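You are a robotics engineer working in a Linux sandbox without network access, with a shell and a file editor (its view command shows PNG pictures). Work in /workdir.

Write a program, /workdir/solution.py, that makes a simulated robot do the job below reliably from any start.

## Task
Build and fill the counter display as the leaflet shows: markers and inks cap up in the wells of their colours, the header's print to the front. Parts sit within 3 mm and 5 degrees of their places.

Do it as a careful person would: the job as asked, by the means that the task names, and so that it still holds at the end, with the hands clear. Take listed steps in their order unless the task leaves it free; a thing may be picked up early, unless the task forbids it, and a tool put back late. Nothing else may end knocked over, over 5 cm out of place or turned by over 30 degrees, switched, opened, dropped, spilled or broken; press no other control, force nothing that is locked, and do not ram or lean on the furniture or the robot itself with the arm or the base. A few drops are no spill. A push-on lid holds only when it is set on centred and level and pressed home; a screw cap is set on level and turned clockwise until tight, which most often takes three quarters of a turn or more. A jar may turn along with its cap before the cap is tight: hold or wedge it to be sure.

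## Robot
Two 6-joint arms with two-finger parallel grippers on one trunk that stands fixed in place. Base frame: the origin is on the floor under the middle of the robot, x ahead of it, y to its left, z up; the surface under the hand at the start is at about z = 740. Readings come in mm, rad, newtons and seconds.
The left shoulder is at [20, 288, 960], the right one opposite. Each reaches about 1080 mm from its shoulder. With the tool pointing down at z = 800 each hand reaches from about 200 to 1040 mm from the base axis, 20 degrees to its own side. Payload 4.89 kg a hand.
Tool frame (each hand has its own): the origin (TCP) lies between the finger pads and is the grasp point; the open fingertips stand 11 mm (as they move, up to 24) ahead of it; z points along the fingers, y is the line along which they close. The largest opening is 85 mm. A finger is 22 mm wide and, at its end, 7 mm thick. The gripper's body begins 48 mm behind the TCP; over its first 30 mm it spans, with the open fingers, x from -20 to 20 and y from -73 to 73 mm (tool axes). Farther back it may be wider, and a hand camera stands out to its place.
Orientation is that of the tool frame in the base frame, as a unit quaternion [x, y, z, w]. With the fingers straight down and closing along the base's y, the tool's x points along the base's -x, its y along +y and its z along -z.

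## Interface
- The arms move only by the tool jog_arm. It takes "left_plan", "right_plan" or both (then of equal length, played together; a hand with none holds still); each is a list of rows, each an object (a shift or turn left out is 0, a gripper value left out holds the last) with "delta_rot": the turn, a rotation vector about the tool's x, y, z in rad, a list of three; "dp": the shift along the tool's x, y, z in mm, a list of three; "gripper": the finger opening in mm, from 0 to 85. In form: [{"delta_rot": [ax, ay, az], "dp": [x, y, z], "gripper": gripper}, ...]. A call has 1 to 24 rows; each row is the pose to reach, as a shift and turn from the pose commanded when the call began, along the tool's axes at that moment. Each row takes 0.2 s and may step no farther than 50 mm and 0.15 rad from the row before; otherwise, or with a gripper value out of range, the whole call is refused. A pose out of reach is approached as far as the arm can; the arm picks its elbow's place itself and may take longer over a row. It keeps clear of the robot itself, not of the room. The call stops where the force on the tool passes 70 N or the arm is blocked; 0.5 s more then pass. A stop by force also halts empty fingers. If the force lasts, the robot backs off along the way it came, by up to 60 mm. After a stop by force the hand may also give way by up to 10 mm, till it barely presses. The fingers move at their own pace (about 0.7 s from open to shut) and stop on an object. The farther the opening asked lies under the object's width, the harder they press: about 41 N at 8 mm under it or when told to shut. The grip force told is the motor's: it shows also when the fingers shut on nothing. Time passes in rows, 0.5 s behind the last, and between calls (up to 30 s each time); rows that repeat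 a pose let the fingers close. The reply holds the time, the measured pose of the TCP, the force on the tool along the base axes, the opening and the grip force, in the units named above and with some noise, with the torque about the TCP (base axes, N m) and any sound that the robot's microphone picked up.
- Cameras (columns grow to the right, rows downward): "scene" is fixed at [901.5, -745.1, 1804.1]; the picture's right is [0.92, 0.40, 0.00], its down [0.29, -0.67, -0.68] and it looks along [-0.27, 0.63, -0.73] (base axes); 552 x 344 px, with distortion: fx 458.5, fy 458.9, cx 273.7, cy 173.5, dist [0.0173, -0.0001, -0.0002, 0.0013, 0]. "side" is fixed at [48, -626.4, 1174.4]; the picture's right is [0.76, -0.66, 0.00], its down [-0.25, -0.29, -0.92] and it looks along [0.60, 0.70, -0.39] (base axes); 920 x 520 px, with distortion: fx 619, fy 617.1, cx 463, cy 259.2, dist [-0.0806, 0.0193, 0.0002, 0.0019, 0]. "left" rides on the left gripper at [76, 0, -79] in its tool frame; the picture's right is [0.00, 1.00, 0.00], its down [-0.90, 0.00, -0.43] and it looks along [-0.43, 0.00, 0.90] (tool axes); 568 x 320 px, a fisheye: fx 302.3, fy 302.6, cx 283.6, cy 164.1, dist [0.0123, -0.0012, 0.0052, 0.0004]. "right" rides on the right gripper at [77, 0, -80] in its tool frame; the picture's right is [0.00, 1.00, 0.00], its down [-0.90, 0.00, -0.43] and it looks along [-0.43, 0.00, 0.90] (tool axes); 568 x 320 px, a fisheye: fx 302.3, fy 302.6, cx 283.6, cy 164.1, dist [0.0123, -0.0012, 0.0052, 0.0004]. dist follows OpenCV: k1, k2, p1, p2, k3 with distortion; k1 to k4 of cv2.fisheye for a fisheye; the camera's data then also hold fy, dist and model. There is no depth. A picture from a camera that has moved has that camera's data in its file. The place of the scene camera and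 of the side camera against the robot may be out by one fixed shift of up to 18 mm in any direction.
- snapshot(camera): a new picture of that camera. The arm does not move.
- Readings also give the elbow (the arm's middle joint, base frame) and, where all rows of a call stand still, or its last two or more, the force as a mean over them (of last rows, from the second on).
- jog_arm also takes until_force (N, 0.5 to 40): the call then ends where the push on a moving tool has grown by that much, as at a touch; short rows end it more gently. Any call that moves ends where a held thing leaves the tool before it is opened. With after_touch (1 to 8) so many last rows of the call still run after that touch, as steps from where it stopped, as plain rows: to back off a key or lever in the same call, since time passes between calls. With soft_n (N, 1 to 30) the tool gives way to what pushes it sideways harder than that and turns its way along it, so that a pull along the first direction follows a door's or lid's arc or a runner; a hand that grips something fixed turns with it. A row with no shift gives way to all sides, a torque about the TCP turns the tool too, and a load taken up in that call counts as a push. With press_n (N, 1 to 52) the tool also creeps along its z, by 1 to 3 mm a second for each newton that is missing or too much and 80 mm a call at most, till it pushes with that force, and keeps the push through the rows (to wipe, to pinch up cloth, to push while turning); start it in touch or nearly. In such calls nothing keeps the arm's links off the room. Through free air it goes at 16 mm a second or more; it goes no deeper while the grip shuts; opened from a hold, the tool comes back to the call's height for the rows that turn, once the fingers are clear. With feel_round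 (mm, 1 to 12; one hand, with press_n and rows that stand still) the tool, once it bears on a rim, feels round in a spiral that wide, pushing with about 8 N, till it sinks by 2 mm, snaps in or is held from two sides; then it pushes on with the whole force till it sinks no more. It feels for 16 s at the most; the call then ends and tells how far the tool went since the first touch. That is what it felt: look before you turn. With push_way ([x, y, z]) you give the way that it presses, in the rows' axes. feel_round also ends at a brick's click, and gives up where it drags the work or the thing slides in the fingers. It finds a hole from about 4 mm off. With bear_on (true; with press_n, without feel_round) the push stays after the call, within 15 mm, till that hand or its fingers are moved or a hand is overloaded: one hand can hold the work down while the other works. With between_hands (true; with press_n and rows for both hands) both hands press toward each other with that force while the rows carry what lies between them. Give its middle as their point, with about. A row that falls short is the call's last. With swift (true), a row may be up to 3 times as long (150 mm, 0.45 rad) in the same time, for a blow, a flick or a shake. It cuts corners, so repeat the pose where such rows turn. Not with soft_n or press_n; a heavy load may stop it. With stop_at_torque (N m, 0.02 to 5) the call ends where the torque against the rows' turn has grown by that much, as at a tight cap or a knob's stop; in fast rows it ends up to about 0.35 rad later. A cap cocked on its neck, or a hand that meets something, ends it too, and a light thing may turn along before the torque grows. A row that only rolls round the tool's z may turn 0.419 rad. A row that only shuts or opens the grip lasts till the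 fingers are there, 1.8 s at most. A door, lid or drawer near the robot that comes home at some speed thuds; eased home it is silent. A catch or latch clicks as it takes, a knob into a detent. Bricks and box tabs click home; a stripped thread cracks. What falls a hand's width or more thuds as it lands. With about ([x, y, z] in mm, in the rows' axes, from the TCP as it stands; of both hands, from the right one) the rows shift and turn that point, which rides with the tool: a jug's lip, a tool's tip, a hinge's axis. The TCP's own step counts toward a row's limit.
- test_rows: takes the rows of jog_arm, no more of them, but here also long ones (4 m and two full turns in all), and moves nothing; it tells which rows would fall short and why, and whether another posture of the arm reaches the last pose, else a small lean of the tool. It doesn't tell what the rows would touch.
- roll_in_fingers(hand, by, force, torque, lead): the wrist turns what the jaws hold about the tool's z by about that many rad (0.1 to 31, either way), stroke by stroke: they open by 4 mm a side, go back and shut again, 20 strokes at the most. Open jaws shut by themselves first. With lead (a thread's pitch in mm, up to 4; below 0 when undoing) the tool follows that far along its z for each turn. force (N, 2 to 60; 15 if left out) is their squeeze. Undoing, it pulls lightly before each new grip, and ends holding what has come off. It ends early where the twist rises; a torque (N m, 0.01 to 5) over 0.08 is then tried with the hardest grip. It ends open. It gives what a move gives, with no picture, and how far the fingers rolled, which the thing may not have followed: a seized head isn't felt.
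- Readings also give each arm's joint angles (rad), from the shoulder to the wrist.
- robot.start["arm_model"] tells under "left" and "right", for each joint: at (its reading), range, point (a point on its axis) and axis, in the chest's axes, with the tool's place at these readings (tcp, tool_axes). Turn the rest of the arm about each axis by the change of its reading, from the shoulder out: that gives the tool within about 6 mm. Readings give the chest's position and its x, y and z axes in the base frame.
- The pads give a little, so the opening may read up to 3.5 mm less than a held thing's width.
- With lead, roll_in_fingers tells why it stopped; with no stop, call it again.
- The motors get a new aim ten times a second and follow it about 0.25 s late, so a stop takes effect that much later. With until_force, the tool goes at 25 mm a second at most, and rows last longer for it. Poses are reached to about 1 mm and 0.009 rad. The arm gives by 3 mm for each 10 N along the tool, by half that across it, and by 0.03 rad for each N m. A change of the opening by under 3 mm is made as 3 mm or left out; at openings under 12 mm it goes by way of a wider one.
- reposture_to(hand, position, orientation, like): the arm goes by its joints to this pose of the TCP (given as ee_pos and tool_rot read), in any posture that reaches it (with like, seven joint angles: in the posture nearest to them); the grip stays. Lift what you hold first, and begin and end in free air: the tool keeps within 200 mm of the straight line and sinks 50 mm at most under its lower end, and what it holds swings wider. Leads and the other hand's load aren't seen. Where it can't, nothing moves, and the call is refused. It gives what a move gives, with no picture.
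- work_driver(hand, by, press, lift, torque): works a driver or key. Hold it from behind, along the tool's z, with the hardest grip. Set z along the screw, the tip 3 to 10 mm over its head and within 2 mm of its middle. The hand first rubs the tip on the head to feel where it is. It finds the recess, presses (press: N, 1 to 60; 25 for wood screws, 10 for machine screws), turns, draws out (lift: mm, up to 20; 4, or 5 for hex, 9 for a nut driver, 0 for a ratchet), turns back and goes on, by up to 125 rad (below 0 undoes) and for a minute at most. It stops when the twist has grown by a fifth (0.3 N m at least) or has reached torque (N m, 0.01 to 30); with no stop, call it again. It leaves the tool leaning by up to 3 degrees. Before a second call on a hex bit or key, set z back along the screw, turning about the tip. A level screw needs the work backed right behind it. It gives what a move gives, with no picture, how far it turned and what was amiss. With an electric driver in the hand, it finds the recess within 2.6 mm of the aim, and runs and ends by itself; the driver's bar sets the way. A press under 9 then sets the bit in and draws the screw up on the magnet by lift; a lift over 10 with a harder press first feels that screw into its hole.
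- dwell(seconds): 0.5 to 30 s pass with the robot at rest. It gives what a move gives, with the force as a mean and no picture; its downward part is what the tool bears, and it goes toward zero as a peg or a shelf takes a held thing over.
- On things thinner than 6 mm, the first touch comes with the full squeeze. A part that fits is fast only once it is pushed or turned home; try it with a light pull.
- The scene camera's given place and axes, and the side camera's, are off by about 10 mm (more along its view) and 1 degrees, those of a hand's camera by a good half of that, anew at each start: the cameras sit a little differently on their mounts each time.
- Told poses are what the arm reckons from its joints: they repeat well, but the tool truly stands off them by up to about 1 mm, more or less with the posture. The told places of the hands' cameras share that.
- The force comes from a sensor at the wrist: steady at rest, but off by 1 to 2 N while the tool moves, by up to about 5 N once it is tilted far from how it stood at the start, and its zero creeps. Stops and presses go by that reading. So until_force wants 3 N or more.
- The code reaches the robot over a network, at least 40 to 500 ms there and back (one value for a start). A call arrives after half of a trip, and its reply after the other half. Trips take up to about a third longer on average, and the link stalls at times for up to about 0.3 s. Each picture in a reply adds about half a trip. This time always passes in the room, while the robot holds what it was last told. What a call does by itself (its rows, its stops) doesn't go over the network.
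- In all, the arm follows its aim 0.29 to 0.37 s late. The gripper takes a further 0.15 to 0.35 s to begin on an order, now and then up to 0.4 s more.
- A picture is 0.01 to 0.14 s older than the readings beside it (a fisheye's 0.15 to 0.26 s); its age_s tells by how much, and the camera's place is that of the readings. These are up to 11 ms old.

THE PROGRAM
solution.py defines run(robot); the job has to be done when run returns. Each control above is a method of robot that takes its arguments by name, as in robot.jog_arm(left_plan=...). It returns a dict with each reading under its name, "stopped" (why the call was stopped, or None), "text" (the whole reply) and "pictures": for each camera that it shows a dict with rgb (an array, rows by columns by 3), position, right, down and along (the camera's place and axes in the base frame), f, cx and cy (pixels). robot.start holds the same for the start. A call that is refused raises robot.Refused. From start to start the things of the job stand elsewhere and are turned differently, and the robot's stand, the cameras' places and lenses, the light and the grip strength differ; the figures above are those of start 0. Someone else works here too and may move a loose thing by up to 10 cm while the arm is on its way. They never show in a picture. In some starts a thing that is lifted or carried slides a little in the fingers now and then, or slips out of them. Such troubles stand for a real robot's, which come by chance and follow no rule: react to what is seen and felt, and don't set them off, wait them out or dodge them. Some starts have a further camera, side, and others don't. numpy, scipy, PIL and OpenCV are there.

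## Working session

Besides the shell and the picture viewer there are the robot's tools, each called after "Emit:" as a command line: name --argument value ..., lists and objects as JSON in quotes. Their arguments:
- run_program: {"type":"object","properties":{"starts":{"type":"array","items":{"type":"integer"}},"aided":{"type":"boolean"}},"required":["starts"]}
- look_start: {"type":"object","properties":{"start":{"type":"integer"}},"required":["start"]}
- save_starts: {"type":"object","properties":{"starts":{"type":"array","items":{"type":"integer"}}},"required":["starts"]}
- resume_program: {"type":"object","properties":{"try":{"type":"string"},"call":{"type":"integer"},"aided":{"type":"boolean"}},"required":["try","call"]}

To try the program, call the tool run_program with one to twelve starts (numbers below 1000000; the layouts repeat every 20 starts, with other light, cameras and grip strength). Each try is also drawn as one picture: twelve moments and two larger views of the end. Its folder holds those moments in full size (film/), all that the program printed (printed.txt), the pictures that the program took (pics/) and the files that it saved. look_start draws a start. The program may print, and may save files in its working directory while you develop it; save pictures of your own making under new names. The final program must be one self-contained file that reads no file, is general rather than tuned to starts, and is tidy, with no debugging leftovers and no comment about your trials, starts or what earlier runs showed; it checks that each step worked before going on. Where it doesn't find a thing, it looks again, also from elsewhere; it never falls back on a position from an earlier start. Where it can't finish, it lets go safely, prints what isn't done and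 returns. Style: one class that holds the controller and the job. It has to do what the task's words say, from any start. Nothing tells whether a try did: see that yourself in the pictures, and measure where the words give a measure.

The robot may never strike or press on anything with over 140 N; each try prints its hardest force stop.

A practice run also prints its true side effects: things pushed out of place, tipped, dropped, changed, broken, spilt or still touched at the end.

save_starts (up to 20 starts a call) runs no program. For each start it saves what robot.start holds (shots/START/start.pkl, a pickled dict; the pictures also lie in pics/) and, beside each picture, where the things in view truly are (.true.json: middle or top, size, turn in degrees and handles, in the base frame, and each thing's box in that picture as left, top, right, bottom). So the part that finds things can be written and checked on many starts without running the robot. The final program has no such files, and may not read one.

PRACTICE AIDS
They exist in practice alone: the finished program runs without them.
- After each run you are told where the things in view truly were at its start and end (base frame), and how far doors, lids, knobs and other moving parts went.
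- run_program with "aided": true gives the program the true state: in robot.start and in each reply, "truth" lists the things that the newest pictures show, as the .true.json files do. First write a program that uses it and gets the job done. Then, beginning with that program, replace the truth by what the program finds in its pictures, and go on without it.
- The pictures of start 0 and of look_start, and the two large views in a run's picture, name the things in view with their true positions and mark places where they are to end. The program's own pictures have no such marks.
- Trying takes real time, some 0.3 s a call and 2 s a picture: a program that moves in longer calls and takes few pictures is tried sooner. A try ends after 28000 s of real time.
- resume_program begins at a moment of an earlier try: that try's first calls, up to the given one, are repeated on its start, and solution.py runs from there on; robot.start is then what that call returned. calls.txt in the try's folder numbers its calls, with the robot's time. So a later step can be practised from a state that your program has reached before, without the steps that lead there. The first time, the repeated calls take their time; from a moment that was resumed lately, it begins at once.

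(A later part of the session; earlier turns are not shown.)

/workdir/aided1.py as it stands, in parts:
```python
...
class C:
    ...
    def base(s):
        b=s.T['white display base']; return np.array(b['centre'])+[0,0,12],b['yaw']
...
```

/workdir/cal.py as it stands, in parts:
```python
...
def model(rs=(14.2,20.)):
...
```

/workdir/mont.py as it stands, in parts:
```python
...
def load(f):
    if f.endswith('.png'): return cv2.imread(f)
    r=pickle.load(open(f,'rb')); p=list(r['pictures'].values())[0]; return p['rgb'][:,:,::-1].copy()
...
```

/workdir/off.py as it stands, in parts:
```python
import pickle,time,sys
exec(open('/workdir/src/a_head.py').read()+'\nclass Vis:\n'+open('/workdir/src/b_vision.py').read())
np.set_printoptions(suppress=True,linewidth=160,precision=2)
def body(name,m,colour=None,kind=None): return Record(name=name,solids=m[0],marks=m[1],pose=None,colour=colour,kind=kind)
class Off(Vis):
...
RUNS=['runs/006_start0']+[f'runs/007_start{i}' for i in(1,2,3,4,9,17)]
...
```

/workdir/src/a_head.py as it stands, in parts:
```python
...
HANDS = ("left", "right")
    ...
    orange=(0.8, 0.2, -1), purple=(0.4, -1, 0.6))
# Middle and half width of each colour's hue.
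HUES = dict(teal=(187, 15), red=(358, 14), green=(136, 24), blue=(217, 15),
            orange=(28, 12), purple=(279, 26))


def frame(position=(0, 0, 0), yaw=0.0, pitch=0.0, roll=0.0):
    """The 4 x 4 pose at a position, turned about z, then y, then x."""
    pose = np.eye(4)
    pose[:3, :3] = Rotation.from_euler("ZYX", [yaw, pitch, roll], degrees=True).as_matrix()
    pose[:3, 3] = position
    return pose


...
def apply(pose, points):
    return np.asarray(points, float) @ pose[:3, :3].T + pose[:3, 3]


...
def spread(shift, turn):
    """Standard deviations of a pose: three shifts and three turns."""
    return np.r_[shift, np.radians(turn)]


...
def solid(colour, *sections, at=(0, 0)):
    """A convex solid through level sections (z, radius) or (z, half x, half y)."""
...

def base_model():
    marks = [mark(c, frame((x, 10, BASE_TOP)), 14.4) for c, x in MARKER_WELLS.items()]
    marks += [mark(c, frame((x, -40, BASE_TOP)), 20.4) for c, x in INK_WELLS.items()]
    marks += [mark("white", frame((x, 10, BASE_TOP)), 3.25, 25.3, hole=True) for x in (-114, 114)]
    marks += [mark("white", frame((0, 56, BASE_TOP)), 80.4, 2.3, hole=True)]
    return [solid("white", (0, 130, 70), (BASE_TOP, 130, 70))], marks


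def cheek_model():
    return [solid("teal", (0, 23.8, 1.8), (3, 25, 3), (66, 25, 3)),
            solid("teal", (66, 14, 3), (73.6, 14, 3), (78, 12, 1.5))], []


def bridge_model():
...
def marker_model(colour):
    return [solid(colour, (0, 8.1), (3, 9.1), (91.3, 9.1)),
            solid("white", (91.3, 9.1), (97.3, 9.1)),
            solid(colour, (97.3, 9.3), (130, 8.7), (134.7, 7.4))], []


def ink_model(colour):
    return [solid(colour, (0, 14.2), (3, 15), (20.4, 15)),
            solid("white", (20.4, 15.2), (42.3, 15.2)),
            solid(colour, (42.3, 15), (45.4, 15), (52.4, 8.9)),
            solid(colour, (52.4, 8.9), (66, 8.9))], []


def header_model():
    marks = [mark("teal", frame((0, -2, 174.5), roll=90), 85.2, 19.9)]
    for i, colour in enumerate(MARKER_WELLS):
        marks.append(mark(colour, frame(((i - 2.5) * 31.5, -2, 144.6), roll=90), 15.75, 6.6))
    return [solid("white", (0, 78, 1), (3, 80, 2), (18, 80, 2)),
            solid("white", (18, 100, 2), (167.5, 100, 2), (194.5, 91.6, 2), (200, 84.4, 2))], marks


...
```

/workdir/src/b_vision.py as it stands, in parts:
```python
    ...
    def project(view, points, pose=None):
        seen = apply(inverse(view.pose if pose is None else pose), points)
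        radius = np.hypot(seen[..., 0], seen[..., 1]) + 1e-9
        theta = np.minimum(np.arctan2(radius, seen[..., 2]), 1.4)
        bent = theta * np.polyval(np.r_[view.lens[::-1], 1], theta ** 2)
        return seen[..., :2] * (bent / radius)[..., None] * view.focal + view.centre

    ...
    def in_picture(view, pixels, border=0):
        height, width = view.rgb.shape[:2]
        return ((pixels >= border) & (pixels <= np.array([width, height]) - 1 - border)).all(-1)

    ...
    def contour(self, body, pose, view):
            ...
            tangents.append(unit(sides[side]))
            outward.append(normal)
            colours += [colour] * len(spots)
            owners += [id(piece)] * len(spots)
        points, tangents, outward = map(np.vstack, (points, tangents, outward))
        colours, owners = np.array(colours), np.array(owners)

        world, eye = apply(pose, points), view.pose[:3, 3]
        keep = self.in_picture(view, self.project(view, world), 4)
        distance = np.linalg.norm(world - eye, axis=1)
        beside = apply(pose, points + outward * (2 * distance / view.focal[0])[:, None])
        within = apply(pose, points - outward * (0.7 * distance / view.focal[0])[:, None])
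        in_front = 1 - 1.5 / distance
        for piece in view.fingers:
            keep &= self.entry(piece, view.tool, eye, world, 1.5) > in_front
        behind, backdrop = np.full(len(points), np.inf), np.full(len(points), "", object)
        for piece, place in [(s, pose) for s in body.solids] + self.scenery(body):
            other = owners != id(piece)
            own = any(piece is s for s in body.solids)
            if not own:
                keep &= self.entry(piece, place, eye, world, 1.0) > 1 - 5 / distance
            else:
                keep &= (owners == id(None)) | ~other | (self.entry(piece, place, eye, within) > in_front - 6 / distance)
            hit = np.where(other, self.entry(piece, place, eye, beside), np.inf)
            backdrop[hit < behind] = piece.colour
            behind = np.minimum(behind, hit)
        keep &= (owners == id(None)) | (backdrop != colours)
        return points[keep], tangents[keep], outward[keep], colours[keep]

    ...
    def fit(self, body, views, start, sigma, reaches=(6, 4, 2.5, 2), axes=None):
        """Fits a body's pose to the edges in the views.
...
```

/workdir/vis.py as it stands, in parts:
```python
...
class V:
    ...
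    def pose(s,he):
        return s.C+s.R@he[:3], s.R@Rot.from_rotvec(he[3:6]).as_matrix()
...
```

```bash
cd /workdir && python - <<'E'
s=open('src/a_head.py').read()
a=s.index('# Middle and half width'); b=s.index('def frame')
s=s[:a]+'''# Middle and half width of each colour's hue.
HUES = dict(teal=(187, 13), red=(1, 12), green=(138, 16), blue=(214, 14),
            orange=(27, 10), purple=(279, 24))


'''+s[b:]
a=s.index('def base_model')
s=s[:a]+'''def distance(piece, points):
    """How far points lie outside a solid (a lower bound); below zero inside it."""
    return (points @ piece.planes[:, :3].T + piece.planes[:, 3]).max(-1)


def probes(solids, colour):
    """Points inside the solids of a colour, and points in a shell around all solids."""
    corners = np.vstack([piece.corners for piece in solids])
    cloud = np.random.default_rng(0).uniform(corners.min(0) - 9, corners.max(0) + 9, (4000, 3))
    gaps = np.array([distance(piece, cloud) for piece in solids])
    inside = gaps[[piece.colour == colour for piece in solids]].min(0) < -1
    return cloud[inside][:64], cloud[abs(gaps.min(0) - 7) < 2][:64]


'''+s[a:]
open('src/a_head.py','w').write(s)
s=open('src/b_vision.py').read()
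s=s.replace('''        keep = self.in_picture(view, self.project(view, world), 4)
        distance = np.linalg.norm(world - eye, axis=1)
        beside = apply(pose, points + outward * (2 * distance / view.focal[0])[:, None])
        within = apply(pose, points - outward * (0.7 * distance / view.focal[0])[:, None])
        in_front = 1 - 1.5 / distance
''','''        keep = self.in_picture(view, self.project(view, world), 4) & (world[:, 2] > body.hidden)
        depth = np.linalg.norm(world - eye, axis=1)
        beside = apply(pose, points + outward * (2 * depth / view.focal[0])[:, None])
        within = apply(pose, points - outward * (0.7 * depth / view.focal[0])[:, None])
        in_front = 1 - 1.5 / depth
''').replace('1 - 5 / distance','1 - 5 / depth').replace('in_front - 6 / distance','in_front - 6 / depth')
s+='''
    # ------------------------------------------------------------ finding parts by colour

    def mask(self, view, colour):
        """How much each pixel is of a colour; -1 where the fingers hide it."""
        if colour not in view.masks:
            hue, saturation, value = cv2.split(cv2.cvtColor(view.rgb / self.tint[view.hand], cv2.COLOR_RGB2HSV))
            if colour == "black":
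                mask = (value < 0.66 * np.percentile(value, 60)) & (saturation * value < 0.07)
            else:
                middle, width = HUES[colour]
                mask = (abs((hue - middle + 180) % 360 - 180) < width) & (saturation > 0.25)
            mask = cv2.GaussianBlur(mask.astype(np.float32), (0, 0), 0.8)
            for piece in view.fingers:
                corners = piece.corners + 3 * np.sign(piece.corners - piece.middle)
                pixels = self.project(view, apply(view.tool, corners)).round().astype(np.int32)
                cv2.fillConvexPoly(mask, cv2.convexHull(pixels), -1)
            mask[[0, -1]] = mask[:, [0, -1]] = -1
            view.masks[colour] = mask
        return view.masks[colour]

    def filled(self, views, colour, points):
        """How well the views agree that a colour is at these points, from 0 to 1."""
        total, count = 0.0, 0
        for view in views:
            mask = self.mask(view, colour)
            pixels = np.clip(self.project(view, points) + 0.5, 0, np.array(mask.shape[::-1]) - 1).astype(int)
            value = mask[pixels[..., 1], pixels[..., 0]]
            total, count = total + np.maximum(value, 0), count + (value >= 0)
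        return (total / np.maximum(count, min(2, len(views)))) ** 2

    def guesses(self, part, views, stance, most=5):
        """The poses in a stance (a pose over the origin) that best explain the part's colour."""
        core, shell = (apply(stance, points) for points in part.probes)
        middle = core.mean(0) * [1, 1, 0]
        core, shell = (points[points[:, 2] > part.hidden] - middle for points in (core, shell))
        spots = np.array(list(product(np.arange(130, 900, 4.0), np.arange(-680, 680, 4.0), [0])))
        nearest = core[np.argsort(np.linalg.norm(core[:, :2], axis=1))[:3]]
        rough = self.filled(views, part.colour, spots[:, None] + nearest).mean(1)
        spots = spots[np.argsort(-rough)[:min(1500, (rough > 0.1).sum())]]
        yaws = [0] if part.kind.round and stance[2, 2] > 0.9 else range(0, 360, 6)
        scores = np.zeros((len(spots), len(yaws)))
        for k, yaw in enumerate(yaws):
            inside, around = (self.filled(views, part.colour, spots[:, None] + apply(frame(yaw=yaw), points))
                              for points in (core[:32], shell[:32]))
            scores[:, k] = inside.mean(1) - 0.8 * around.mean(1)
        found = []
        while len(found) < most and scores.size and scores.max() > 0.12:
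            spot, k = np.unravel_index(scores.argmax(), scores.shape)
            found.append(frame(spots[spot], yaws[k]) @ frame(-middle) @ stance)
            alike = abs((np.array(yaws) - yaws[k] + 180) % 360 - 180) < 40
            scores[np.ix_(np.linalg.norm(spots - spots[spot], axis=1) < 25, alike)] = 0
        return found
'''
open('src/b_vision.py','w').write(s)
s=open('off.py').read()
s=s.replace("pose=None,colour=colour,kind=kind)","pose=None,colour=colour,kind=kind,hidden=0)")
open('off.py','w').write(s)
E
cat > tf.py <<'E'
from off import *
def tp(t): return frame((*t['centre'][:2],t['foot_top_z'][0]),t['yaw'])
for f in RUNS:
    o=Off(f+'/log.pkl'); o.mount=pickle.load(open(f+'/mount.pkl','rb')); o.tint={}
    V={h:[] for h in HANDS}
    for i,e in enumerate(o.L):
        if e['tag'] in('survey:side','survey:over'): V[e['hand']].append(o.view(i)); T=e['truth']
    for h in HANDS:
        g=np.median(V[h][0].rgb.reshape(-1,3),0); o.tint[h]=g/g.mean()
    out=[]
    for n,t in T.items():
        c=n.split()[0]; z=744; hid=0; h='right'; rd=True
        if 'refill marker' in n: m=marker_model(c); hid=777
        elif 'ink refill' in n: m=ink_model(c); hid=750
        elif 'cheek' in n: m=cheek_model(); c='teal'; hid=763; h='left'; rd=False
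        elif 'bridge' in n: m=bridge_model(); z=756; h='left'; rd=False
        elif 'header' in n: m=header_model(); c='teal'; hid=763; h='left'; rd=False
        else: continue
        b=body(n,m,c,Record(round=rd)); b.hidden=hid
        b.probes=probes(b.solids if 'header' not in n else [solid('teal',(154.6,85,2),(194.4,85,2))],c)
        t0=time.time(); G=o.guesses(b,V[h],frame((0,0,z))); t1=time.time()
        R=[o.fit(b,V[h],g,spread((4,4,3),(1,1,.01 if rd else 5))) for g in G]
        err=[np.linalg.norm(r.pose[:3,3]-tp(t)[:3,3]) for r in R]
        print(f[-2:],n[:12],round(t1-t0,1),round(time.time()-t1,1),[(round(float(e),1),round(r.share,2),r.count) for e,r in zip(err,R)])
E
python tf.py
```

```text
t0 cheek0 1.3 0.1 [(88.5, 0.95, 52), (2.9, 0.95, 54), (88.7, 0.9, 46), (3.0, 0.93, 55), (90.0, 0.26, 14)]
t0 cheek1 1.3 0.1 [(1.6, 0.95, 52), (92.2, 0.95, 54), (1.5, 0.9, 46), (92.2, 0.93, 55), (3.4, 0.26, 14)]
t0 printed head 1.2 0.2 [(1.8, 0.92, 135), (2.2, 0.92, 443), (38.2, 0.21, 39), (33.7, 0.34, 48), (87.0, 0.11, 41)]
t0 teal marker  1.5 0.2 [(1.7, 0.9, 523), (1.7, 0.9, 522), (33.3, 0.62, 366), (34.8, 0.61, 345), (121.0, 0.23, 113)]
t0 black refill 0.1 0.0 [(1.5, 0.82, 59), (428.0, 0.0, 0), (384.0, 0.0, 0), (364.9, 0.0, 0), (408.8, 0.0, 0)]
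t0 blue refill  0.1 0.1 [(0.6, 0.87, 88), (159.7, 0.13, 13), (25.9, 0.24, 20)]
t0 green refill 0.1 0.1 [(0.8, 0.88, 68), (18.8, 0.34, 29), (29.6, 0.25, 17)]
t0 orange refil 0.1 0.1 [(7.5, 0.53, 40), (16.7, 0.2, 15), (588.1, 0.27, 10)]
t0 red refill m 0.1 0.1 [(2.6, 0.81, 52), (238.4, 0.11, 10), (19.2, 0.49, 26), (32.3, 0.36, 28), (181.4, 0.1, 7)]
t0 purple refil 0.1 0.1 [(1.2, 0.77, 76), (27.5, 0.25, 19)]
t0 black ink re 0.1 0.1 [(436.8, 0.0, 0), (240.8, 0.17, 14), (459.7, 0.0, 0), (270.5, 0.0, 0), (1.0, 0.72, 79)]
t0 blue ink ref 0.1 0.1 [(1.1, 0.78, 88), (194.8, 0.23, 21), (174.1, 0.17, 17), (245.9, 0.12, 8)]
t0 red ink refi 0.1 0.1 [(1.7, 0.56, 64), (249.0, 0.28, 19), (298.8, 0.14, 13), (336.4, 0.25, 7), (278.5, 0.16, 11)]
t1 cheek0 1.4 0.1 [(0.7, 0.95, 59), (89.9, 1.0, 50), (90.3, 0.95, 52), (0.8, 0.95, 59), (143.9, 0.23, 15)]
t1 cheek1 1.3 0.1 [(89.9, 0.95, 59), (0.4, 1.0, 50), (0.5, 0.95, 52), (89.5, 0.95, 59), (185.3, 0.23, 15)]
t1 printed head 1.0 0.2 [(1.3, 0.96, 129), (57.8, 0.25, 147), (68.8, 0.29, 53), (9.5, 0.45, 60), (1.6, 0.86, 427)]
t1 teal marker  1.4 0.2 [(1.4, 0.92, 575), (1.4, 0.92, 575), (35.0, 0.62, 384), (32.9, 0.63, 389), (42.1, 0.12, 73)]
t1 black refill 0.1 0.1 [(1.9, 0.84, 66), (369.0, 0.0, 0), (375.9, 0.0, 0), (108.2, 0.12, 13), (342.0, 0.0, 0)]
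t1 blue refill  0.1 0.1 [(1.4, 0.83, 86), (185.1, 0.16, 14), (23.3, 0.26, 27)]
t1 green refill 0.1 0.0 [(1.9, 0.83, 86)]
t1 orange refil 0.1 0.1 [(2.4, 0.9, 90), (31.3, 0.29, 24), (625.6, 0.14, 7), (652.2, 0.24, 9), (682.3, 0.0, 0)]
t1 red refill m 0.1 0.1 [(1.8, 0.75, 56), (179.8, 0.14, 11), (14.6, 0.27, 23), (42.6, 0.16, 12)]
t1 purple refil 0.1 0.0 [(1.8, 0.51, 50)]
t1 black ink re 0.1 0.1 [(172.7, 0.14, 15), (476.1, 0.0, 0), (531.9, 0.0, 0), (502.9, 0.0, 0), (190.2, 0.2, 14)]
t1 blue ink ref 0.1 0.2 [(1.2, 0.74, 81), (192.2, 0.17, 17), (220.8, 0.24, 24), (259.8, 0.16, 15), (207.9, 0.06, 4)]
t1 red ink refi 0.1 0.1 [(1.7, 0.62, 65), (214.7, 0.17, 12), (305.7, 0.16, 16), (263.9, 0.13, 9), (333.7, 0.0, 0)]
t2 cheek0 1.3 0.1 [(1.1, 0.98, 54), (0.9, 0.91, 50), (88.9, 0.85, 35), (93.8, 0.23, 9), (150.5, 0.22, 14)]
t2 cheek1 1.3 0.1 [(90.9, 0.98, 54), (90.7, 0.91, 50), (1.4, 0.85, 35), (6.4, 0.23, 9), (192.2, 0.22, 14)]
t2 printed head 1.2 0.1 [(2.1, 0.5, 50), (24.1, 0.32, 33), (64.2, 0.2, 87), (33.6, 0.28, 34), (51.3, 0.07, 7)]
t2 teal marker  1.4 0.2 [(1.6, 0.92, 556), (1.6, 0.92, 554), (34.0, 0.66, 385), (34.0, 0.63, 378), (43.0, 0.12, 74)]
t2 black refill 0.1 0.1 [(351.5, 0.0, 0), (610.1, 0.0, 0), (343.7, 0.0, 0), (409.7, 0.0, 0), (118.7, 0.13, 12)]
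t2 blue refill  0.1 0.1 [(3.3, 0.75, 63), (135.3, 0.3, 25), (37.8, 0.34, 24), (11.9, 0.32, 33), (63.4, 0.35, 25)]
t2 green refill 0.1 0.1 [(4.1, 0.83, 60), (10.6, 0.2, 15), (40.9, 0.22, 16)]
t2 orange refil 0.1 0.1 [(189.7, 0.0, 0), (183.3, 0.0, 0), (7.9, 0.78, 43), (367.8, 0.0, 0), (51.4, 0.2, 14)]
t2 red refill m 0.1 0.1 [(4.3, 0.74, 51), (204.1, 0.08, 7), (305.9, 0.0, 0), (313.2, 0.0, 0), (10.9, 0.34, 25)]
t2 purple refil 0.1 0.1 [(4.5, 0.5, 34), (41.0, 0.13, 8), (15.0, 0.15, 13)]
t2 black ink re 0.1 0.1 [(172.7, 0.0, 0), (169.5, 0.12, 8), (319.2, 0.0, 0), (250.4, 0.0, 0), (244.7, 0.09, 6)]
t2 blue ink ref 0.1 0.1 [(176.3, 0.27, 18), (2.1, 0.72, 75), (147.1, 0.18, 15), (221.1, 0.21, 13), (769.9, 0.0, 0)]
t2 red ink refi 0.1 0.1 [(1.8, 0.49, 51), (342.5, 0.1, 8), (370.0, 0.1, 7), (392.4, 0.0, 0), (253.7, 0.12, 8)]
t3 cheek0 1.3 0.1 [(1.0, 1.0, 43), (90.2, 0.98, 51), (1.2, 1.0, 43), (90.1, 1.0, 52), (3.4, 0.29, 12)]
t3 cheek1 1.4 0.2 [(90.1, 1.0, 43), (1.6, 0.98, 51), (89.8, 1.0, 43), (1.7, 1.0, 52), (88.3, 0.29, 12)]
t3 printed head 1.6 0.1 [(2.2, 0.84, 42), (1.0, 0.91, 181), (250.5, 0.1, 19), (220.1, 0.14, 70), (39.4, 0.3, 21)]
t3 teal marker  1.3 0.2 [(1.2, 0.91, 528), (1.1, 0.91, 529), (34.5, 0.64, 357), (33.6, 0.62, 364), (43.3, 0.11, 69)]
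t3 black refill 0.1 0.1 [(128.3, 0.0, 0), (669.6, 0.0, 0), (645.9, 0.0, 0), (695.6, 0.0, 0), (726.8, 0.0, 0)]
t3 blue refill  0.1 0.1 [(1.4, 0.9, 78), (226.0, 0.12, 11), (32.5, 0.34, 23), (702.4, 0.0, 0), (911.0, 0.0, 0)]
t3 green refill 0.1 0.1 [(7.2, 0.7, 49), (16.6, 0.4, 22)]
t3 orange refil 0.1 0.1 [(2.0, 0.78, 58), (38.4, 0.34, 24), (19.0, 0.53, 39), (551.5, 0.0, 0), (562.3, 0.18, 11)]
t3 red refill m 0.1 0.0 [(175.5, 0.15, 15), (378.7, 0.12, 7)]
t3 purple refil 0.1 0.1 [(5.8, 0.59, 40), (28.6, 0.23, 14), (36.5, 0.16, 15)]
t3 black ink re 0.1 0.1 [(112.0, 0.11, 8), (55.1, 0.08, 8), (773.1, 0.0, 0), (576.7, 0.0, 0), (629.5, 0.0, 0)]
t3 blue ink ref 0.1 0.2 [(244.1, 0.2, 14), (1.2, 0.76, 84), (281.1, 0.16, 9), (703.7, 0.0, 0), (219.3, 0.2, 17)]
t3 red ink refi 0.1 0.1 [(1.3, 0.59, 65), (264.5, 0.22, 15), (302.0, 0.0, 0), (313.6, 0.11, 8), (283.5, 0.19, 5)]
t4 cheek0 1.3 0.1 [(141.4, 0.22, 14), (1.1, 0.96, 64), (174.7, 0.17, 10), (1.3, 0.93, 62), (140.0, 0.29, 18)]
t4 cheek1 1.2 0.1 [(185.3, 0.22, 14), (89.7, 0.96, 64), (129.8, 0.17, 10), (90.1, 0.93, 62), (184.4, 0.29, 18)]
t4 printed head 0.6 0.1 [(1.7, 0.71, 400), (1.0, 0.64, 131), (95.4, 0.08, 15), (76.9, 0.05, 25), (68.9, 0.31, 60)]
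t4 teal marker  1.3 0.2 [(33.6, 0.62, 366), (1.7, 0.9, 541), (1.8, 0.91, 543), (34.5, 0.62, 372), (43.4, 0.14, 60)]
t4 black refill 0.1 0.1 [(3.4, 0.84, 80), (147.8, 0.06, 6), (330.0, 0.0, 0), (479.7, 0.0, 0), (317.2, 0.0, 0)]
t4 blue refill  0.1 0.1 [(1.9, 0.85, 62), (150.0, 0.22, 19)]
t4 green refill 0.1 0.0 [(2.4, 0.83, 72)]
t4 orange refil 0.1 0.1 [(2.0, 0.79, 67), (180.6, 0.1, 6), (629.5, 0.0, 0), (669.3, 0.0, 0), (172.1, 0.0, 0)]
t4 red refill m 0.1 0.1 [(2.5, 0.88, 83), (163.6, 0.14, 11)]
t4 purple refil 0.1 0.0 [(2.6, 0.44, 38)]
t4 black ink re 0.1 0.1 [(637.7, 0.0, 0), (284.3, 0.27, 30), (221.3, 0.12, 13), (682.2, 0.0, 0), (191.0, 0.0, 0)]
t4 blue ink ref 0.1 0.1 [(2.1, 0.74, 84), (140.8, 0.1, 11), (294.1, 0.11, 9)]
t4 red ink refi 0.1 0.2 [(1.6, 0.6, 67), (170.9, 0.16, 17), (307.9, 0.11, 9), (260.6, 0.12, 14), (307.0, 0.15, 13)]
t9 cheek0 1.3 0.1 [(1.8, 0.91, 53), (1.6, 0.93, 54), (182.8, 0.18, 11), (90.5, 0.92, 56), (140.8, 0.2, 12)]
t9 cheek1 1.3 0.1 [(90.0, 0.91, 53), (90.1, 0.93, 54), (130.5, 0.18, 11), (1.2, 0.92, 56), (176.1, 0.2, 12)]
t9 printed head 1.0 0.2 [(1.9, 0.94, 190), (1.4, 0.82, 584), (81.3, 0.34, 68), (37.7, 0.4, 88), (32.6, 0.4, 308)]
t9 teal marker  1.3 0.2 [(1.7, 0.94, 558), (1.7, 0.94, 557), (34.7, 0.66, 412), (33.4, 0.7, 387), (43.2, 0.13, 65)]
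t9 black refill 0.1 0.0 [(2.0, 0.79, 85), (444.7, 0.0, 0), (433.5, 0.0, 0), (383.1, 0.0, 0), (448.9, 0.0, 0)]
t9 blue refill  0.1 0.1 [(1.7, 0.71, 70), (167.6, 0.13, 13)]
t9 green refill 0.1 0.1 [(1.7, 0.65, 71), (21.7, 0.14, 13)]
t9 orange refil 0.1 0.1 [(1.7, 0.79, 81), (504.7, 0.0, 0), (563.8, 0.0, 0), (532.3, 0.0, 0), (367.8, 0.14, 9)]
t9 red refill m 0.1 0.1 [(0.8, 0.95, 70), (201.3, 0.18, 17), (27.3, 0.17, 13), (22.7, 0.23, 21)]
t9 purple refil 0.1 0.0 [(0.4, 0.58, 60)]
t9 black ink re 0.1 0.2 [(200.7, 0.08, 9), (1.7, 0.58, 69), (290.4, 0.31, 30), (236.4, 0.08, 9), (348.7, 0.26, 22)]
t9 blue ink ref 0.1 0.1 [(1.8, 0.65, 71), (167.3, 0.13, 14), (685.4, 0.0, 0), (683.0, 0.0, 0)]
t9 red ink refi 0.1 0.1 [(1.4, 0.53, 63), (202.7, 0.18, 14), (348.5, 0.25, 23), (367.4, 0.0, 0), (298.7, 0.0, 0)]
17 cheek0 1.3 0.1 [(2.1, 0.93, 56), (89.0, 0.85, 56), (2.1, 0.92, 54), (89.2, 0.88, 57), (144.6, 0.25, 15)]
17 cheek1 1.5 0.2 [(91.3, 0.93, 56), (1.9, 0.85, 56), (91.4, 0.92, 54), (1.8, 0.88, 57), (180.4, 0.25, 15)]
17 printed head 1.5 0.2 [(1.5, 0.91, 172), (1.5, 0.84, 543), (48.4, 0.32, 183), (76.9, 0.33, 58), (44.3, 0.35, 67)]
17 teal marker  1.4 0.2 [(1.6, 0.92, 563), (1.6, 0.93, 567), (34.1, 0.62, 385), (34.1, 0.64, 379), (118.7, 0.28, 133)]
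17 black refill 0.1 0.1 [(1.8, 0.81, 60), (117.8, 0.11, 9), (127.7, 0.0, 0), (446.5, 0.0, 0), (103.5, 0.15, 10)]
17 blue refill  0.1 0.1 [(1.5, 0.9, 90), (154.8, 0.18, 18)]
17 green refill 0.1 0.1 [(2.9, 0.87, 61), (17.5, 0.25, 21), (28.1, 0.23, 16)]
17 orange refil 0.1 0.1 [(1.8, 0.76, 54), (572.2, 0.0, 0), (166.7, 0.11, 10), (618.8, 0.23, 9), (351.8, 0.14, 9)]
17 red refill m 0.1 0.1 [(2.7, 0.94, 72), (180.8, 0.14, 13), (15.8, 0.3, 23), (32.6, 0.25, 18)]
17 purple refil 0.1 0.0 [(1.4, 0.69, 75)]
17 black ink re 0.1 0.1 [(208.9, 0.08, 9), (131.5, 0.08, 8), (0.8, 0.71, 78), (488.7, 0.0, 0), (474.5, 0.0, 0)]
17 blue ink ref 0.1 0.1 [(0.9, 0.81, 91), (161.9, 0.19, 21), (208.7, 0.19, 15), (680.3, 0.0, 0), (684.6, 0.0, 0)]
17 red ink refi 0.1 0.1 [(0.7, 0.68, 78), (198.9, 0.19, 13), (177.7, 0.23, 16), (342.6, 0.21, 14), (397.2, 0.0, 0)]
```

```bash
cd /workdir && cat > src/a_head.py <<'E'
"""Builds and fills the marker counter display.

The leaflet's order is: two cheeks, the bridge, six markers, three inks, the header.
Every part has a small solid model. Parts are found by their colours in the hand cameras'
pictures, and their poses are then fitted to the edges seen there. A held part and the base
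are fitted in the same picture before the part is lowered until it touches.
Lengths are in mm and angles in degrees, but for rotation vectors.
"""
from itertools import product
from types import SimpleNamespace as Record

import cv2
import numpy as np
from scipy.optimize import least_squares
from scipy.spatial import ConvexHull
from scipy.spatial.transform import Rotation

SIDE = dict(left=1, right=-1)
OTHER = dict(left="right", right="left")
UP = np.array([0.0, 0.0, 1.0])
DOWN = np.diag([-1.0, 1.0, -1.0, 1.0])
TABLE_Z = 740.0
SAFE_Z = TABLE_Z + 300

# The display, in the frame of its base; its front is toward -y.
BASE_TOP = 24.0
WELL_FLOOR = 6.0
BRIDGE_SEAT = 72.0
MARKER_WELLS = dict(black=-85, blue=-51, green=-17, orange=17, red=51, purple=85)
INK_WELLS = dict(black=-60, blue=0, red=60)

# Weights of red, green and blue whose sum is higher inside a thing of that colour.
CONTRAST = dict(
    white=(0.34, 0.33, 0.33), black=(-0.34, -0.33, -0.33), teal=(-1, 0.5, 0.5),
    red=(1, -0.5, -0.5), green=(-0.5, 1, -0.5), blue=(-0.8, -0.2, 1),
    orange=(0.8, 0.2, -1), purple=(0.4, -1, 0.6))
# Middle and half width of each colour's hue.
HUES = dict(teal=(187, 13), red=(1, 12), green=(138, 16), blue=(214, 14),
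            orange=(27, 10), purple=(279, 24))


# ---------------------------------------------------------------- poses

def frame(position=(0, 0, 0), yaw=0.0, pitch=0.0, roll=0.0):
    """The 4 x 4 pose at a position, turned about z, then y, then x."""
    pose = np.eye(4)
    pose[:3, :3] = Rotation.from_euler("ZYX", [yaw, pitch, roll], degrees=True).as_matrix()
    pose[:3, 3] = position
    return pose


def twist(step):
    """The pose given by a shift and a rotation vector (rad)."""
    pose = np.eye(4)
    pose[:3, :3] = Rotation.from_rotvec(step[3:]).as_matrix()
    pose[:3, 3] = step[:3]
    return pose


def untwist(pose):
    return np.r_[pose[:3, 3], Rotation.from_matrix(pose[:3, :3]).as_rotvec()]


def inverse(pose):
    back = np.eye(4)
    back[:3, :3] = pose[:3, :3].T
    back[:3, 3] = -pose[:3, :3].T @ pose[:3, 3]
    return back


def apply(pose, points):
    return np.asarray(points, float) @ pose[:3, :3].T + pose[:3, 3]


def raised(pose, rise):
    pose = pose.copy()
    pose[2, 3] += rise
    return pose


def at_height(pose, height):
    return raised(pose, height - pose[2, 3])


def unit(vectors):
    return vectors / (np.linalg.norm(vectors, axis=-1, keepdims=True) + 1e-12)


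def angle(a, b):
    return np.degrees(np.arccos(np.clip(unit(a) @ unit(b), -1, 1)))


def wrap(degrees):
    return (degrees + 180) % 360 - 180


def yaw_of(pose):
    return np.degrees(np.arctan2(pose[1, 0], pose[0, 0]))


def spread(shift, turn):
    """Standard deviations of a pose: three shifts and three turns."""
    return np.r_[shift, np.radians(turn)]


# ---------------------------------------------------------------- models

def outline(half_x, half_y=None):
    """Corners of a rectangle, or of a circle if only a radius is given."""
    if half_y is None:
        turns = np.linspace(0, 2 * np.pi, 24, endpoint=False)
        return 1.006 * half_x * np.c_[np.cos(turns), np.sin(turns)]
    return np.array([(1, 1), (-1, 1), (-1, -1), (1, -1)]) * [half_x, half_y]


def solid(colour, *sections, at=(0, 0)):
    """A convex solid through level sections (z, radius) or (z, half x, half y)."""
    corners = np.vstack([np.c_[outline(*size) + at, np.full(len(outline(*size)), z)]
                         for z, *size in sections])
    hull = ConvexHull(corners)
    middle = (corners.min(0) + corners.max(0)) / 2
    return Record(colour=colour, corners=corners, facets=corners[hull.simplices], middle=middle,
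                  planes=np.unique(hull.equations.round(5), axis=0),
                  radius=np.linalg.norm(corners - middle, axis=1).max())


def mark(colour, place, *size, hole=False):
    """A printed patch of a colour, or a hole in that colour, on the face z = 0 of place."""
    flat = outline(*size)
    return Record(colour=colour, hole=hole, facing=place[:3, 2],
                  corners=apply(place, np.c_[flat, np.zeros(len(flat))]))


def distance(piece, points):
    """How far points lie outside a solid (a lower bound); below zero inside it."""
    return (points @ piece.planes[:, :3].T + piece.planes[:, 3]).max(-1)


def skin(solids):
    """The corners of solids, and points some 8 mm apart along their edges."""
    facets = np.vstack([piece.facets for piece in solids])
    points = np.linspace(facets, np.roll(facets, 1, axis=1), 24).reshape(-1, 3)
    sparse = points[np.unique(points // 8, axis=0, return_index=True)[1]]
    return np.vstack([sparse] + [piece.corners for piece in solids])


def probes(solids, colour):
    """Points inside the solids of a colour, and points in a shell around all solids."""
    corners = np.vstack([piece.corners for piece in solids])
    cloud = np.random.default_rng(0).uniform(corners.min(0) - 9, corners.max(0) + 9, (4000, 3))
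    gaps = np.array([distance(piece, cloud) for piece in solids])
    inside = gaps[[piece.colour == colour for piece in solids]].min(0) < -1
    return cloud[inside][:64], cloud[abs(gaps.min(0) - 7) < 2][:64]


def hand_model(opening):
    """The gripper's body, the wrist, the camera and then the fingers, in the tool frame."""
    tip = 24 - 13 * (opening / 85) ** 2.5
    solids = [solid(None, (-78, 20, 48), (-48, 20, 48)),
              solid(None, (-142, 44), (-78, 44)),
              solid(None, (-290, 60), (-142, 52)),
              solid(None, (-115, 28, 24), (-70, 28, 24), at=(70, 0))]
    for side in (-1, 1):
        pad, link = side * (opening / 2 + 4), side * (opening / 2 + 16)
        solids.append(solid(None, (tip - 38, 11.5, 4), (tip, 11.5, 4), at=(0, pad)))
        solids.append(solid(None, (-60, 20, 16), (tip - 42, 20, 16), (tip - 30, 12, 10), at=(0, link)))
    return solids


def base_model():
    marks = [mark(c, frame((x, 10, BASE_TOP)), 14.4) for c, x in MARKER_WELLS.items()]
    marks += [mark(c, frame((x, -40, BASE_TOP)), 20.4) for c, x in INK_WELLS.items()]
    marks += [mark("white", frame((x, 10, BASE_TOP)), 3.25, 25.3, hole=True) for x in (-114, 114)]
    marks += [mark("white", frame((0, 56, BASE_TOP)), 80.4, 2.3, hole=True)]
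    return Record(solids=[solid("white", (0, 130, 70), (BASE_TOP, 130, 70))], marks=marks,
                  pose=None, hidden=0)


def part_model(name, colour, solids, goal, marks=(), coloured=None, **facts):
    """A part, with its origin in the middle of its foot and its goal in the base's frame.

    hand: the hand on whose side it is laid out; rest: its foot's height over the table there;
    holder: half sizes and height of what it stands in; lying: its pose when it has fallen over;
    spins: the turns about its z that leave it the same; depth: how far it goes into its place;
    grip: height, yaws and favoured pitch of the tool on it; width, opening: of that grip.
    """
    return Record(name=name, colour=colour, solids=solids, marks=marks, goal=goal, skin=skin(solids),
                  probes=probes(coloured or solids, colour), pose=None, seen=None, hidden=0,
                  block=None, placed=False, **facts)


def cheek_model(name, x):
    solids = [solid("teal", (0, 23.8, 1.8), (3, 25, 3), (66, 25, 3)),
              solid("teal", (66, 14, 3), (73.6, 14, 3), (78, 12, 1.5))]
    return part_model(name, "teal", solids, frame((x, 10, WELL_FLOOR), 90), kind="cheek",
                      hand="left", rest=4, holder=(45, 25, 22), lying=frame((0, 0, 3), roll=90),
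                      spins=(0, 180), depth=18, grip=(56, (90,), -10), width=50, opening=64)


def bridge_model():
    marks = [mark("teal", frame((x, 0, 6)), 10, hole=True) for x in MARKER_WELLS.values()]
    marks += [mark("teal", frame((x, 0, 6)), 3.7, 14.7, hole=True) for x in (-114, 114)]
    solids = [solid("teal", (0, 128, 24), (6, 128, 24))]
    return part_model("bridge", "teal", solids, frame((0, 10, BRIDGE_SEAT)), marks, kind="bridge",
                      hand="left", rest=16, holder=(90, 20, 5), lying=None,
                      spins=(0, 180), depth=12, grip=(12, (0,), 0), width=48, opening=64)


def marker_model(colour, x):
    solids = [solid(colour, (0, 8.1), (3, 9.1), (91.3, 9.1)),
              solid("white", (91.3, 9.1), (97.3, 9.1)),
              solid(colour, (97.3, 9.3), (130, 8.7), (134.7, 7.4))]
    return part_model(f"{colour} marker", colour, solids, frame((x, 10, WELL_FLOOR)), kind="marker",
                      hand="right", rest=4, holder=(35, 35, 36), lying=frame((0, 0, 9.2), pitch=90),
                      spins=range(0, 360, 15), depth=72, grip=(116, (0,), 0), width=18.6, opening=34)


def ink_model(colour, x):
    solids = [solid(colour, (0, 14.2), (3, 15), (20.4, 15)),
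              solid("white", (20.4, 15.2), (42.3, 15.2)),
              solid(colour, (42.3, 15), (45.4, 15), (52.4, 8.9)),
              solid(colour, (52.4, 8.9), (66, 8.9))]
    return part_model(f"{colour} ink", colour, solids, frame((x, -40, WELL_FLOOR)), kind="ink",
                      hand="right", rest=4, holder=(40, 40, 12), lying=frame((0, 0, 15), pitch=90),
                      spins=range(0, 360, 15), depth=18, grip=(52, (0,), -15), width=30, opening=46)


def header_model():
    marks = [mark("teal", frame((0, -2, 174.5), roll=90), 85.2, 19.9)]
    marks += [mark(colour, frame(((i - 2.5) * 31.5, -2, 144.6), roll=90), 15.75, 6.6)
              for i, colour in enumerate(MARKER_WELLS)]
    solids = [solid("white", (0, 78, 1), (3, 80, 2), (18, 80, 2)),
              solid("white", (18, 100, 2), (167.5, 100, 2), (194.5, 91.6, 2), (200, 84.4, 2))]
    banner = [solid("teal", (154.6, 85, 2), (194.4, 85, 2))]
    return part_model("header", "teal", solids, frame((0, 56, WELL_FLOOR)), marks, banner, kind="header",
                      hand="left", rest=4, holder=(85, 25, 22), lying=None,
                      spins=(0,), depth=18, grip=(182, (0, 180), 0), width=4, opening=25)


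class DisplayBuilder:
    """Sees, plans and moves. A step that goes wrong raises RuntimeError and is tried again."""

    def __init__(self, robot):
        self.robot = robot
        self.state = robot.start
        self.base = base_model()
        self.parts = [cheek_model("first cheek", -114), cheek_model("second cheek", 114), bridge_model(),
                      *(marker_model(*well) for well in MARKER_WELLS.items()),
                      *(ink_model(*well) for well in INK_WELLS.items()), header_model()]
        self.camera = {hand: inverse(self.tool(hand)) @ self.told_pose(robot.start["pictures"][hand])
                       for hand in SIDE}
        self.mount = {hand: np.eye(4) for hand in SIDE}
        self.tint = {}
        self.wide_views = []
        self.load = None

E
cat > src/b_vision.py <<'E'
    # ------------------------------------------------------------ pictures

    @staticmethod
    def told_pose(picture):
        axes = Rotation.from_matrix(np.array([picture[k] for k in ("right", "down", "along")]).T)
        return twist(np.r_[picture["position"], axes.as_rotvec()])

    def snapshot(self, hand):
        """A hand camera's picture with its corrected pose and what hides parts of it."""
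        picture = self.robot.snapshot(camera=hand)["pictures"][hand]
        told, rgb = self.told_pose(picture), picture["rgb"].astype(np.float32) / 255
        fingers = [(piece, self.tool(hand)) for piece in hand_model(self.opening(hand))[4:]]
        return Record(hand=hand, told=told, pose=told @ self.mount[hand], rgb=rgb, masks={},
                      light=cv2.GaussianBlur(rgb ** 2.2, (0, 0), 0.6), lens=np.array(picture["dist"]),
                      focal=np.array([picture["f"], picture["fy"]]),
                      centre=np.array([picture["cx"], picture["cy"]]),
                      fingers=fingers, other_hand=self.hand_solids(OTHER[hand]))

    @staticmethod
    def project(view, points, pose=None):
        seen = apply(inverse(view.pose if pose is None else pose), points)
        radius = np.hypot(seen[..., 0], seen[..., 1]) + 1e-9
        theta = np.minimum(np.arctan2(radius, seen[..., 2]), 1.4)
        bent = theta * np.polyval(np.r_[view.lens[::-1], 1], theta ** 2)
        return seen[..., :2] * (bent / radius)[..., None] * view.focal + view.centre

    @staticmethod
    def in_picture(view, pixels, border=0):
        height, width = view.rgb.shape[:2]
        return ((pixels >= border) & (pixels <= np.array([width, height]) - 1 - border)).all(-1)

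    @staticmethod
    def sample(image, pixels):
        pixels = pixels.astype(np.float32)
        return cv2.remap(image, pixels[..., 0], pixels[..., 1], cv2.INTER_LINEAR,
                         borderMode=cv2.BORDER_REPLICATE)

    @staticmethod
    def entry(piece, pose, eye, points, grown=0.0):
        """Where the rays from eye enter a solid: 1 is at their points, inf a miss."""
        back = inverse(pose)
        start = apply(back, eye)
        rays = apply(back, points) - start
        hit = np.full(len(points), np.inf)
        middle = piece.middle - start
        near = middle @ middle - (unit(rays) @ middle) ** 2 < (piece.radius + grown) ** 2
        if near.any():
            outside = piece.planes[:, :3] @ start + piece.planes[:, 3] - grown
            rate = rays[near] @ piece.planes[:, :3].T + 1e-12
            reach = -outside / rate
            first = np.where(rate < 0, reach, 0).max(1)
            last = np.where(rate > 0, reach, np.inf).min(1)
            hit[near] = np.where((first < last) & (last > 0), first, np.inf)
        return hit

    def scenery(self, but):
        """The solids, with their poses, of all known things but one."""
        return [(piece, body.pose) for body in [self.base] + self.parts
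                if body is not but and body.pose is not None for piece in body.solids]

    # ------------------------------------------------------------ fitting to edges

    @staticmethod
    def loops(body, eye):
        """The silhouettes of a body's solids and the outlines of the marks that face the eye."""
        for index, piece in enumerate(body.solids):
            rays = piece.corners - eye
            ahead = unit(unit(rays).mean(0))
            across = unit(np.cross(ahead, np.eye(3)[np.argmin(abs(ahead))]))
            flat = np.c_[rays @ across, rays @ np.cross(ahead, across)] / np.maximum(rays @ ahead, 1.0)[:, None]
            order = cv2.convexHull(flat.astype(np.float32), returnPoints=False)[:, 0]
            yield piece.corners[order], piece.colour, 1, index
        for patch in body.marks:
            if patch.facing @ unit(eye - patch.corners.mean(0)) > 0.25:
                yield patch.corners, patch.colour, -1 if patch.hole else 1, -1

    def contour(self, body, pose, view):
        """Points on a body's edges that a view can show, in the body's frame.

        Each has a tangent, a direction out of its colour and that colour's name.
        """
        eye = apply(inverse(pose), view.pose[:3, 3])
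        found = []
        for corners, colour, sign, owner in self.loops(body, eye):
            closed = np.vstack([corners, corners[:1]])
            sides = np.diff(closed, axis=0)
            seen = np.linalg.norm(np.diff(unit(closed - eye), axis=0), axis=1) * view.focal[0]
            ends = np.r_[0, np.cumsum(seen)]
            steps = np.arange(1.5, ends[-1], 3.5)
            side = np.searchsorted(ends, steps) - 1
            spots = closed[side] + sides[side] * ((steps - ends[side]) / seen[side])[:, None]
            normal = unit(np.cross(sides[side], spots - eye))
            normal *= sign * np.sign(((spots - corners.mean(0)) * normal).sum(1))[:, None]
            found.append((spots, unit(sides[side]), normal, np.full(len(spots), colour), np.full(len(spots), owner)))
        points, tangents, outward, colours, owners = map(np.concatenate, zip(*found))

        world, eye = apply(pose, points), view.pose[:3, 3]
        keep = self.in_picture(view, self.project(view, world), 4) & (world[:, 2] > body.hidden)
        depth = np.linalg.norm(world - eye, axis=1)
        pixel_out = outward * (depth / view.focal[0])[:, None]
        beside, within = apply(pose, points + 2 * pixel_out), apply(pose, points - 0.7 * pixel_out)
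        for piece, place in view.fingers + view.other_hand:
            keep &= self.entry(piece, place, eye, world, 1.5) > 1 - 1.5 / depth
        behind, backdrop = np.full(len(points), np.inf), np.full(len(points), "", object)
        for index, (piece, place) in enumerate([(s, pose) for s in body.solids] + self.scenery(body)):
            if index < len(body.solids):
                keep &= np.isin(owners, (-1, index)) | (self.entry(piece, place, eye, within) > 1 - 7.5 / depth)
            else:
                keep &= self.entry(piece, place, eye, world, 1.0) > 1 - 5 / depth
            hit = np.where(owners != index, self.entry(piece, place, eye, beside), np.inf)
            backdrop[hit < behind] = piece.colour
            behind = np.minimum(behind, hit)
        keep &= (owners < 0) | (backdrop != colours)
        return points[keep], tangents[keep], outward[keep], colours[keep]

    def match_edges(self, view, points, tangents, outward, colours, reach):
        """For each contour point: the image's normal, the edge found along it, and whether one was."""
        pixels = self.project(view, points)
        along = unit(self.project(view, points + 0.2 * tangents) - pixels)
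        normals = np.c_[along[:, 1], -along[:, 0]]
        normals *= np.sign(((self.project(view, points + outward) - pixels) * normals).sum(1))[:, None]
        steps = np.arange(-reach - 1, reach + 1.1, 0.5)
        line = pixels[:, None] + steps[None, :, None] * normals[:, None]
        light = sum(self.sample(view.light, line + k * along[:, None]) for k in (-1, 0, 1)) / 3
        weights = np.array([CONTRAST[c] for c in colours], np.float32)[:, None]
        seen = (light + 1e-4) ** (1 / 2.2)
        fall = ((seen[:, :-2] - seen[:, 2:]) * weights).sum(-1)
        steep = np.linalg.norm(light[:, :-2] - light[:, 2:], axis=-1)
        peak = (steep[:, 1:-1] >= steep[:, :-2]) & (steep[:, 1:-1] > steep[:, 2:])
        merit = np.where(peak & (fall[:, 1:-1] > 0.018), np.sqrt(abs(fall[:, 1:-1])), 0)
        merit *= np.exp(-0.5 * (steps[2:-2] / reach) ** 2)
        best, rows = merit.argmax(1) + 1, np.arange(len(points))
        before, top, after = (steep[rows, best + k] for k in (-1, 0, 1))
        offset = steps[best + 1] + 0.25 * (before - after) / np.minimum(before - 2 * top + after, -1e-9)
        return normals, pixels + normals * offset[:, None], merit.max(1) > 0

    def fit(self, body, views, start, sigma, axes=None, reaches=(7, 4, 2.5, 2)):
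        """Fits a body's pose to the edges in the views.

        sigma says how far it may stray from start, in the frame axes (its own if None).
        The result tells the share of the contour that lies on edges, and their count.
        """
        axes = start if axes is None else axes
        local, step = inverse(axes) @ start, np.zeros(6)
        result = failure = Record(pose=start, share=0.0, count=0, merit=0.0)
        for reach in reaches:
            matches, total = [], 0
            for view in views:
                points, tangents, outward, colours = self.contour(body, result.pose, view)
                total += len(points)
                if len(points):
                    turn = result.pose[:3, :3].T
                    normals, edges, found = self.match_edges(
                        view, apply(result.pose, points), tangents @ turn, outward @ turn, colours, reach)
                    matches.append((view, points[found], normals[found], edges[found]))
            if sum(len(match[1]) for match in matches) < max(12, total / 4):
                return failure

            def misses(trial):
                pose = axes @ twist(trial) @ local
                return np.concatenate([((self.project(v, apply(pose, p)) - e) * n).sum(1)
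                                       for v, p, n, e in matches])

            miss = misses(step)
            slope = np.array([(misses(step + n) - miss) / n.sum() for n in np.diag([0.1] * 3 + [0.001] * 3)]).T
            change = np.zeros(6)
            for scale in np.geomspace(reach / 2, max(0.4, reach / 6), 6):
                weight = 1 / (1 + ((miss + slope @ change) / scale) ** 2) / (2.5 * scale) ** 2
                system = slope.T @ (slope * weight[:, None]) + np.diag(sigma ** -2.0)
                change = -np.linalg.solve(system, slope.T @ (weight * miss) + step / sigma ** 2)
            step = step + change
            count = int((abs(misses(step)) < 0.9).sum())
            result = Record(pose=axes @ twist(step) @ local, share=count / total, count=count,
                            merit=count / total * np.sqrt(count))
        return result

    def best_fit(self, body, views, starts, sigma, axes=None):
        """The best of the fits from several starts; None unless the edges and the colour bear it out."""
        fits = [self.fit(body, views, start, sigma, axes if axes is not None else frame(start[:3, 3]))
                for start in starts]
        fits = [fit for fit in fits if fit.share > 0.42 and fit.count > 24 and self.has_colour(body, views, fit.pose)]
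        return max(fits, key=lambda fit: fit.merit, default=None)

    # ------------------------------------------------------------ finding parts by colour

    def mask(self, view, colour):
        """How much each pixel is of a colour; -1 where the fingers hide it."""
        if colour not in view.masks:
            hue, saturation, value = cv2.split(cv2.cvtColor(view.rgb / self.tint[view.hand], cv2.COLOR_RGB2HSV))
            if colour == "black":
                mask = (value < 0.66 * np.percentile(value, 60)) & (saturation * value < 0.07)
            else:
                middle, width = HUES[colour]
                mask = (abs(wrap(hue - middle)) < width) & (saturation > 0.25)
            mask = cv2.GaussianBlur(mask.astype(np.float32), (0, 0), 0.8)
            for piece, place in view.fingers:
                corners = piece.corners + 2 * np.sign(piece.corners - piece.middle)
                pixels = self.project(view, apply(place, corners)).round().astype(np.int32)
                cv2.fillConvexPoly(mask, cv2.convexHull(pixels), -1)
            mask[[0, -1]] = mask[:, [0, -1]] = -1
            view.masks[colour] = mask
        return view.masks[colour]

    def shown(self, view, colour, points):
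        mask = self.mask(view, colour)
        pixels = np.clip(self.project(view, points) + 0.5, 0, np.array(mask.shape[::-1]) - 1).astype(int)
        return mask[pixels[..., 1], pixels[..., 0]]

    def has_colour(self, body, views, pose):
        """Whether a part's colour shows where a pose puts it. A white thing passes."""
        if body.solids[0].colour == "white":
            return True
        points = apply(pose, body.probes[0])
        values = np.concatenate([self.shown(view, body.colour, points[points[:, 2] > body.hidden]) for view in views])
        return values[values >= 0].sum() > 0.15 * (values >= 0).sum()

    def filled(self, views, colour, points):
        """How well the views agree that a colour is at these points, from 0 to 1."""
        values = np.array([self.shown(view, colour, points) for view in views])
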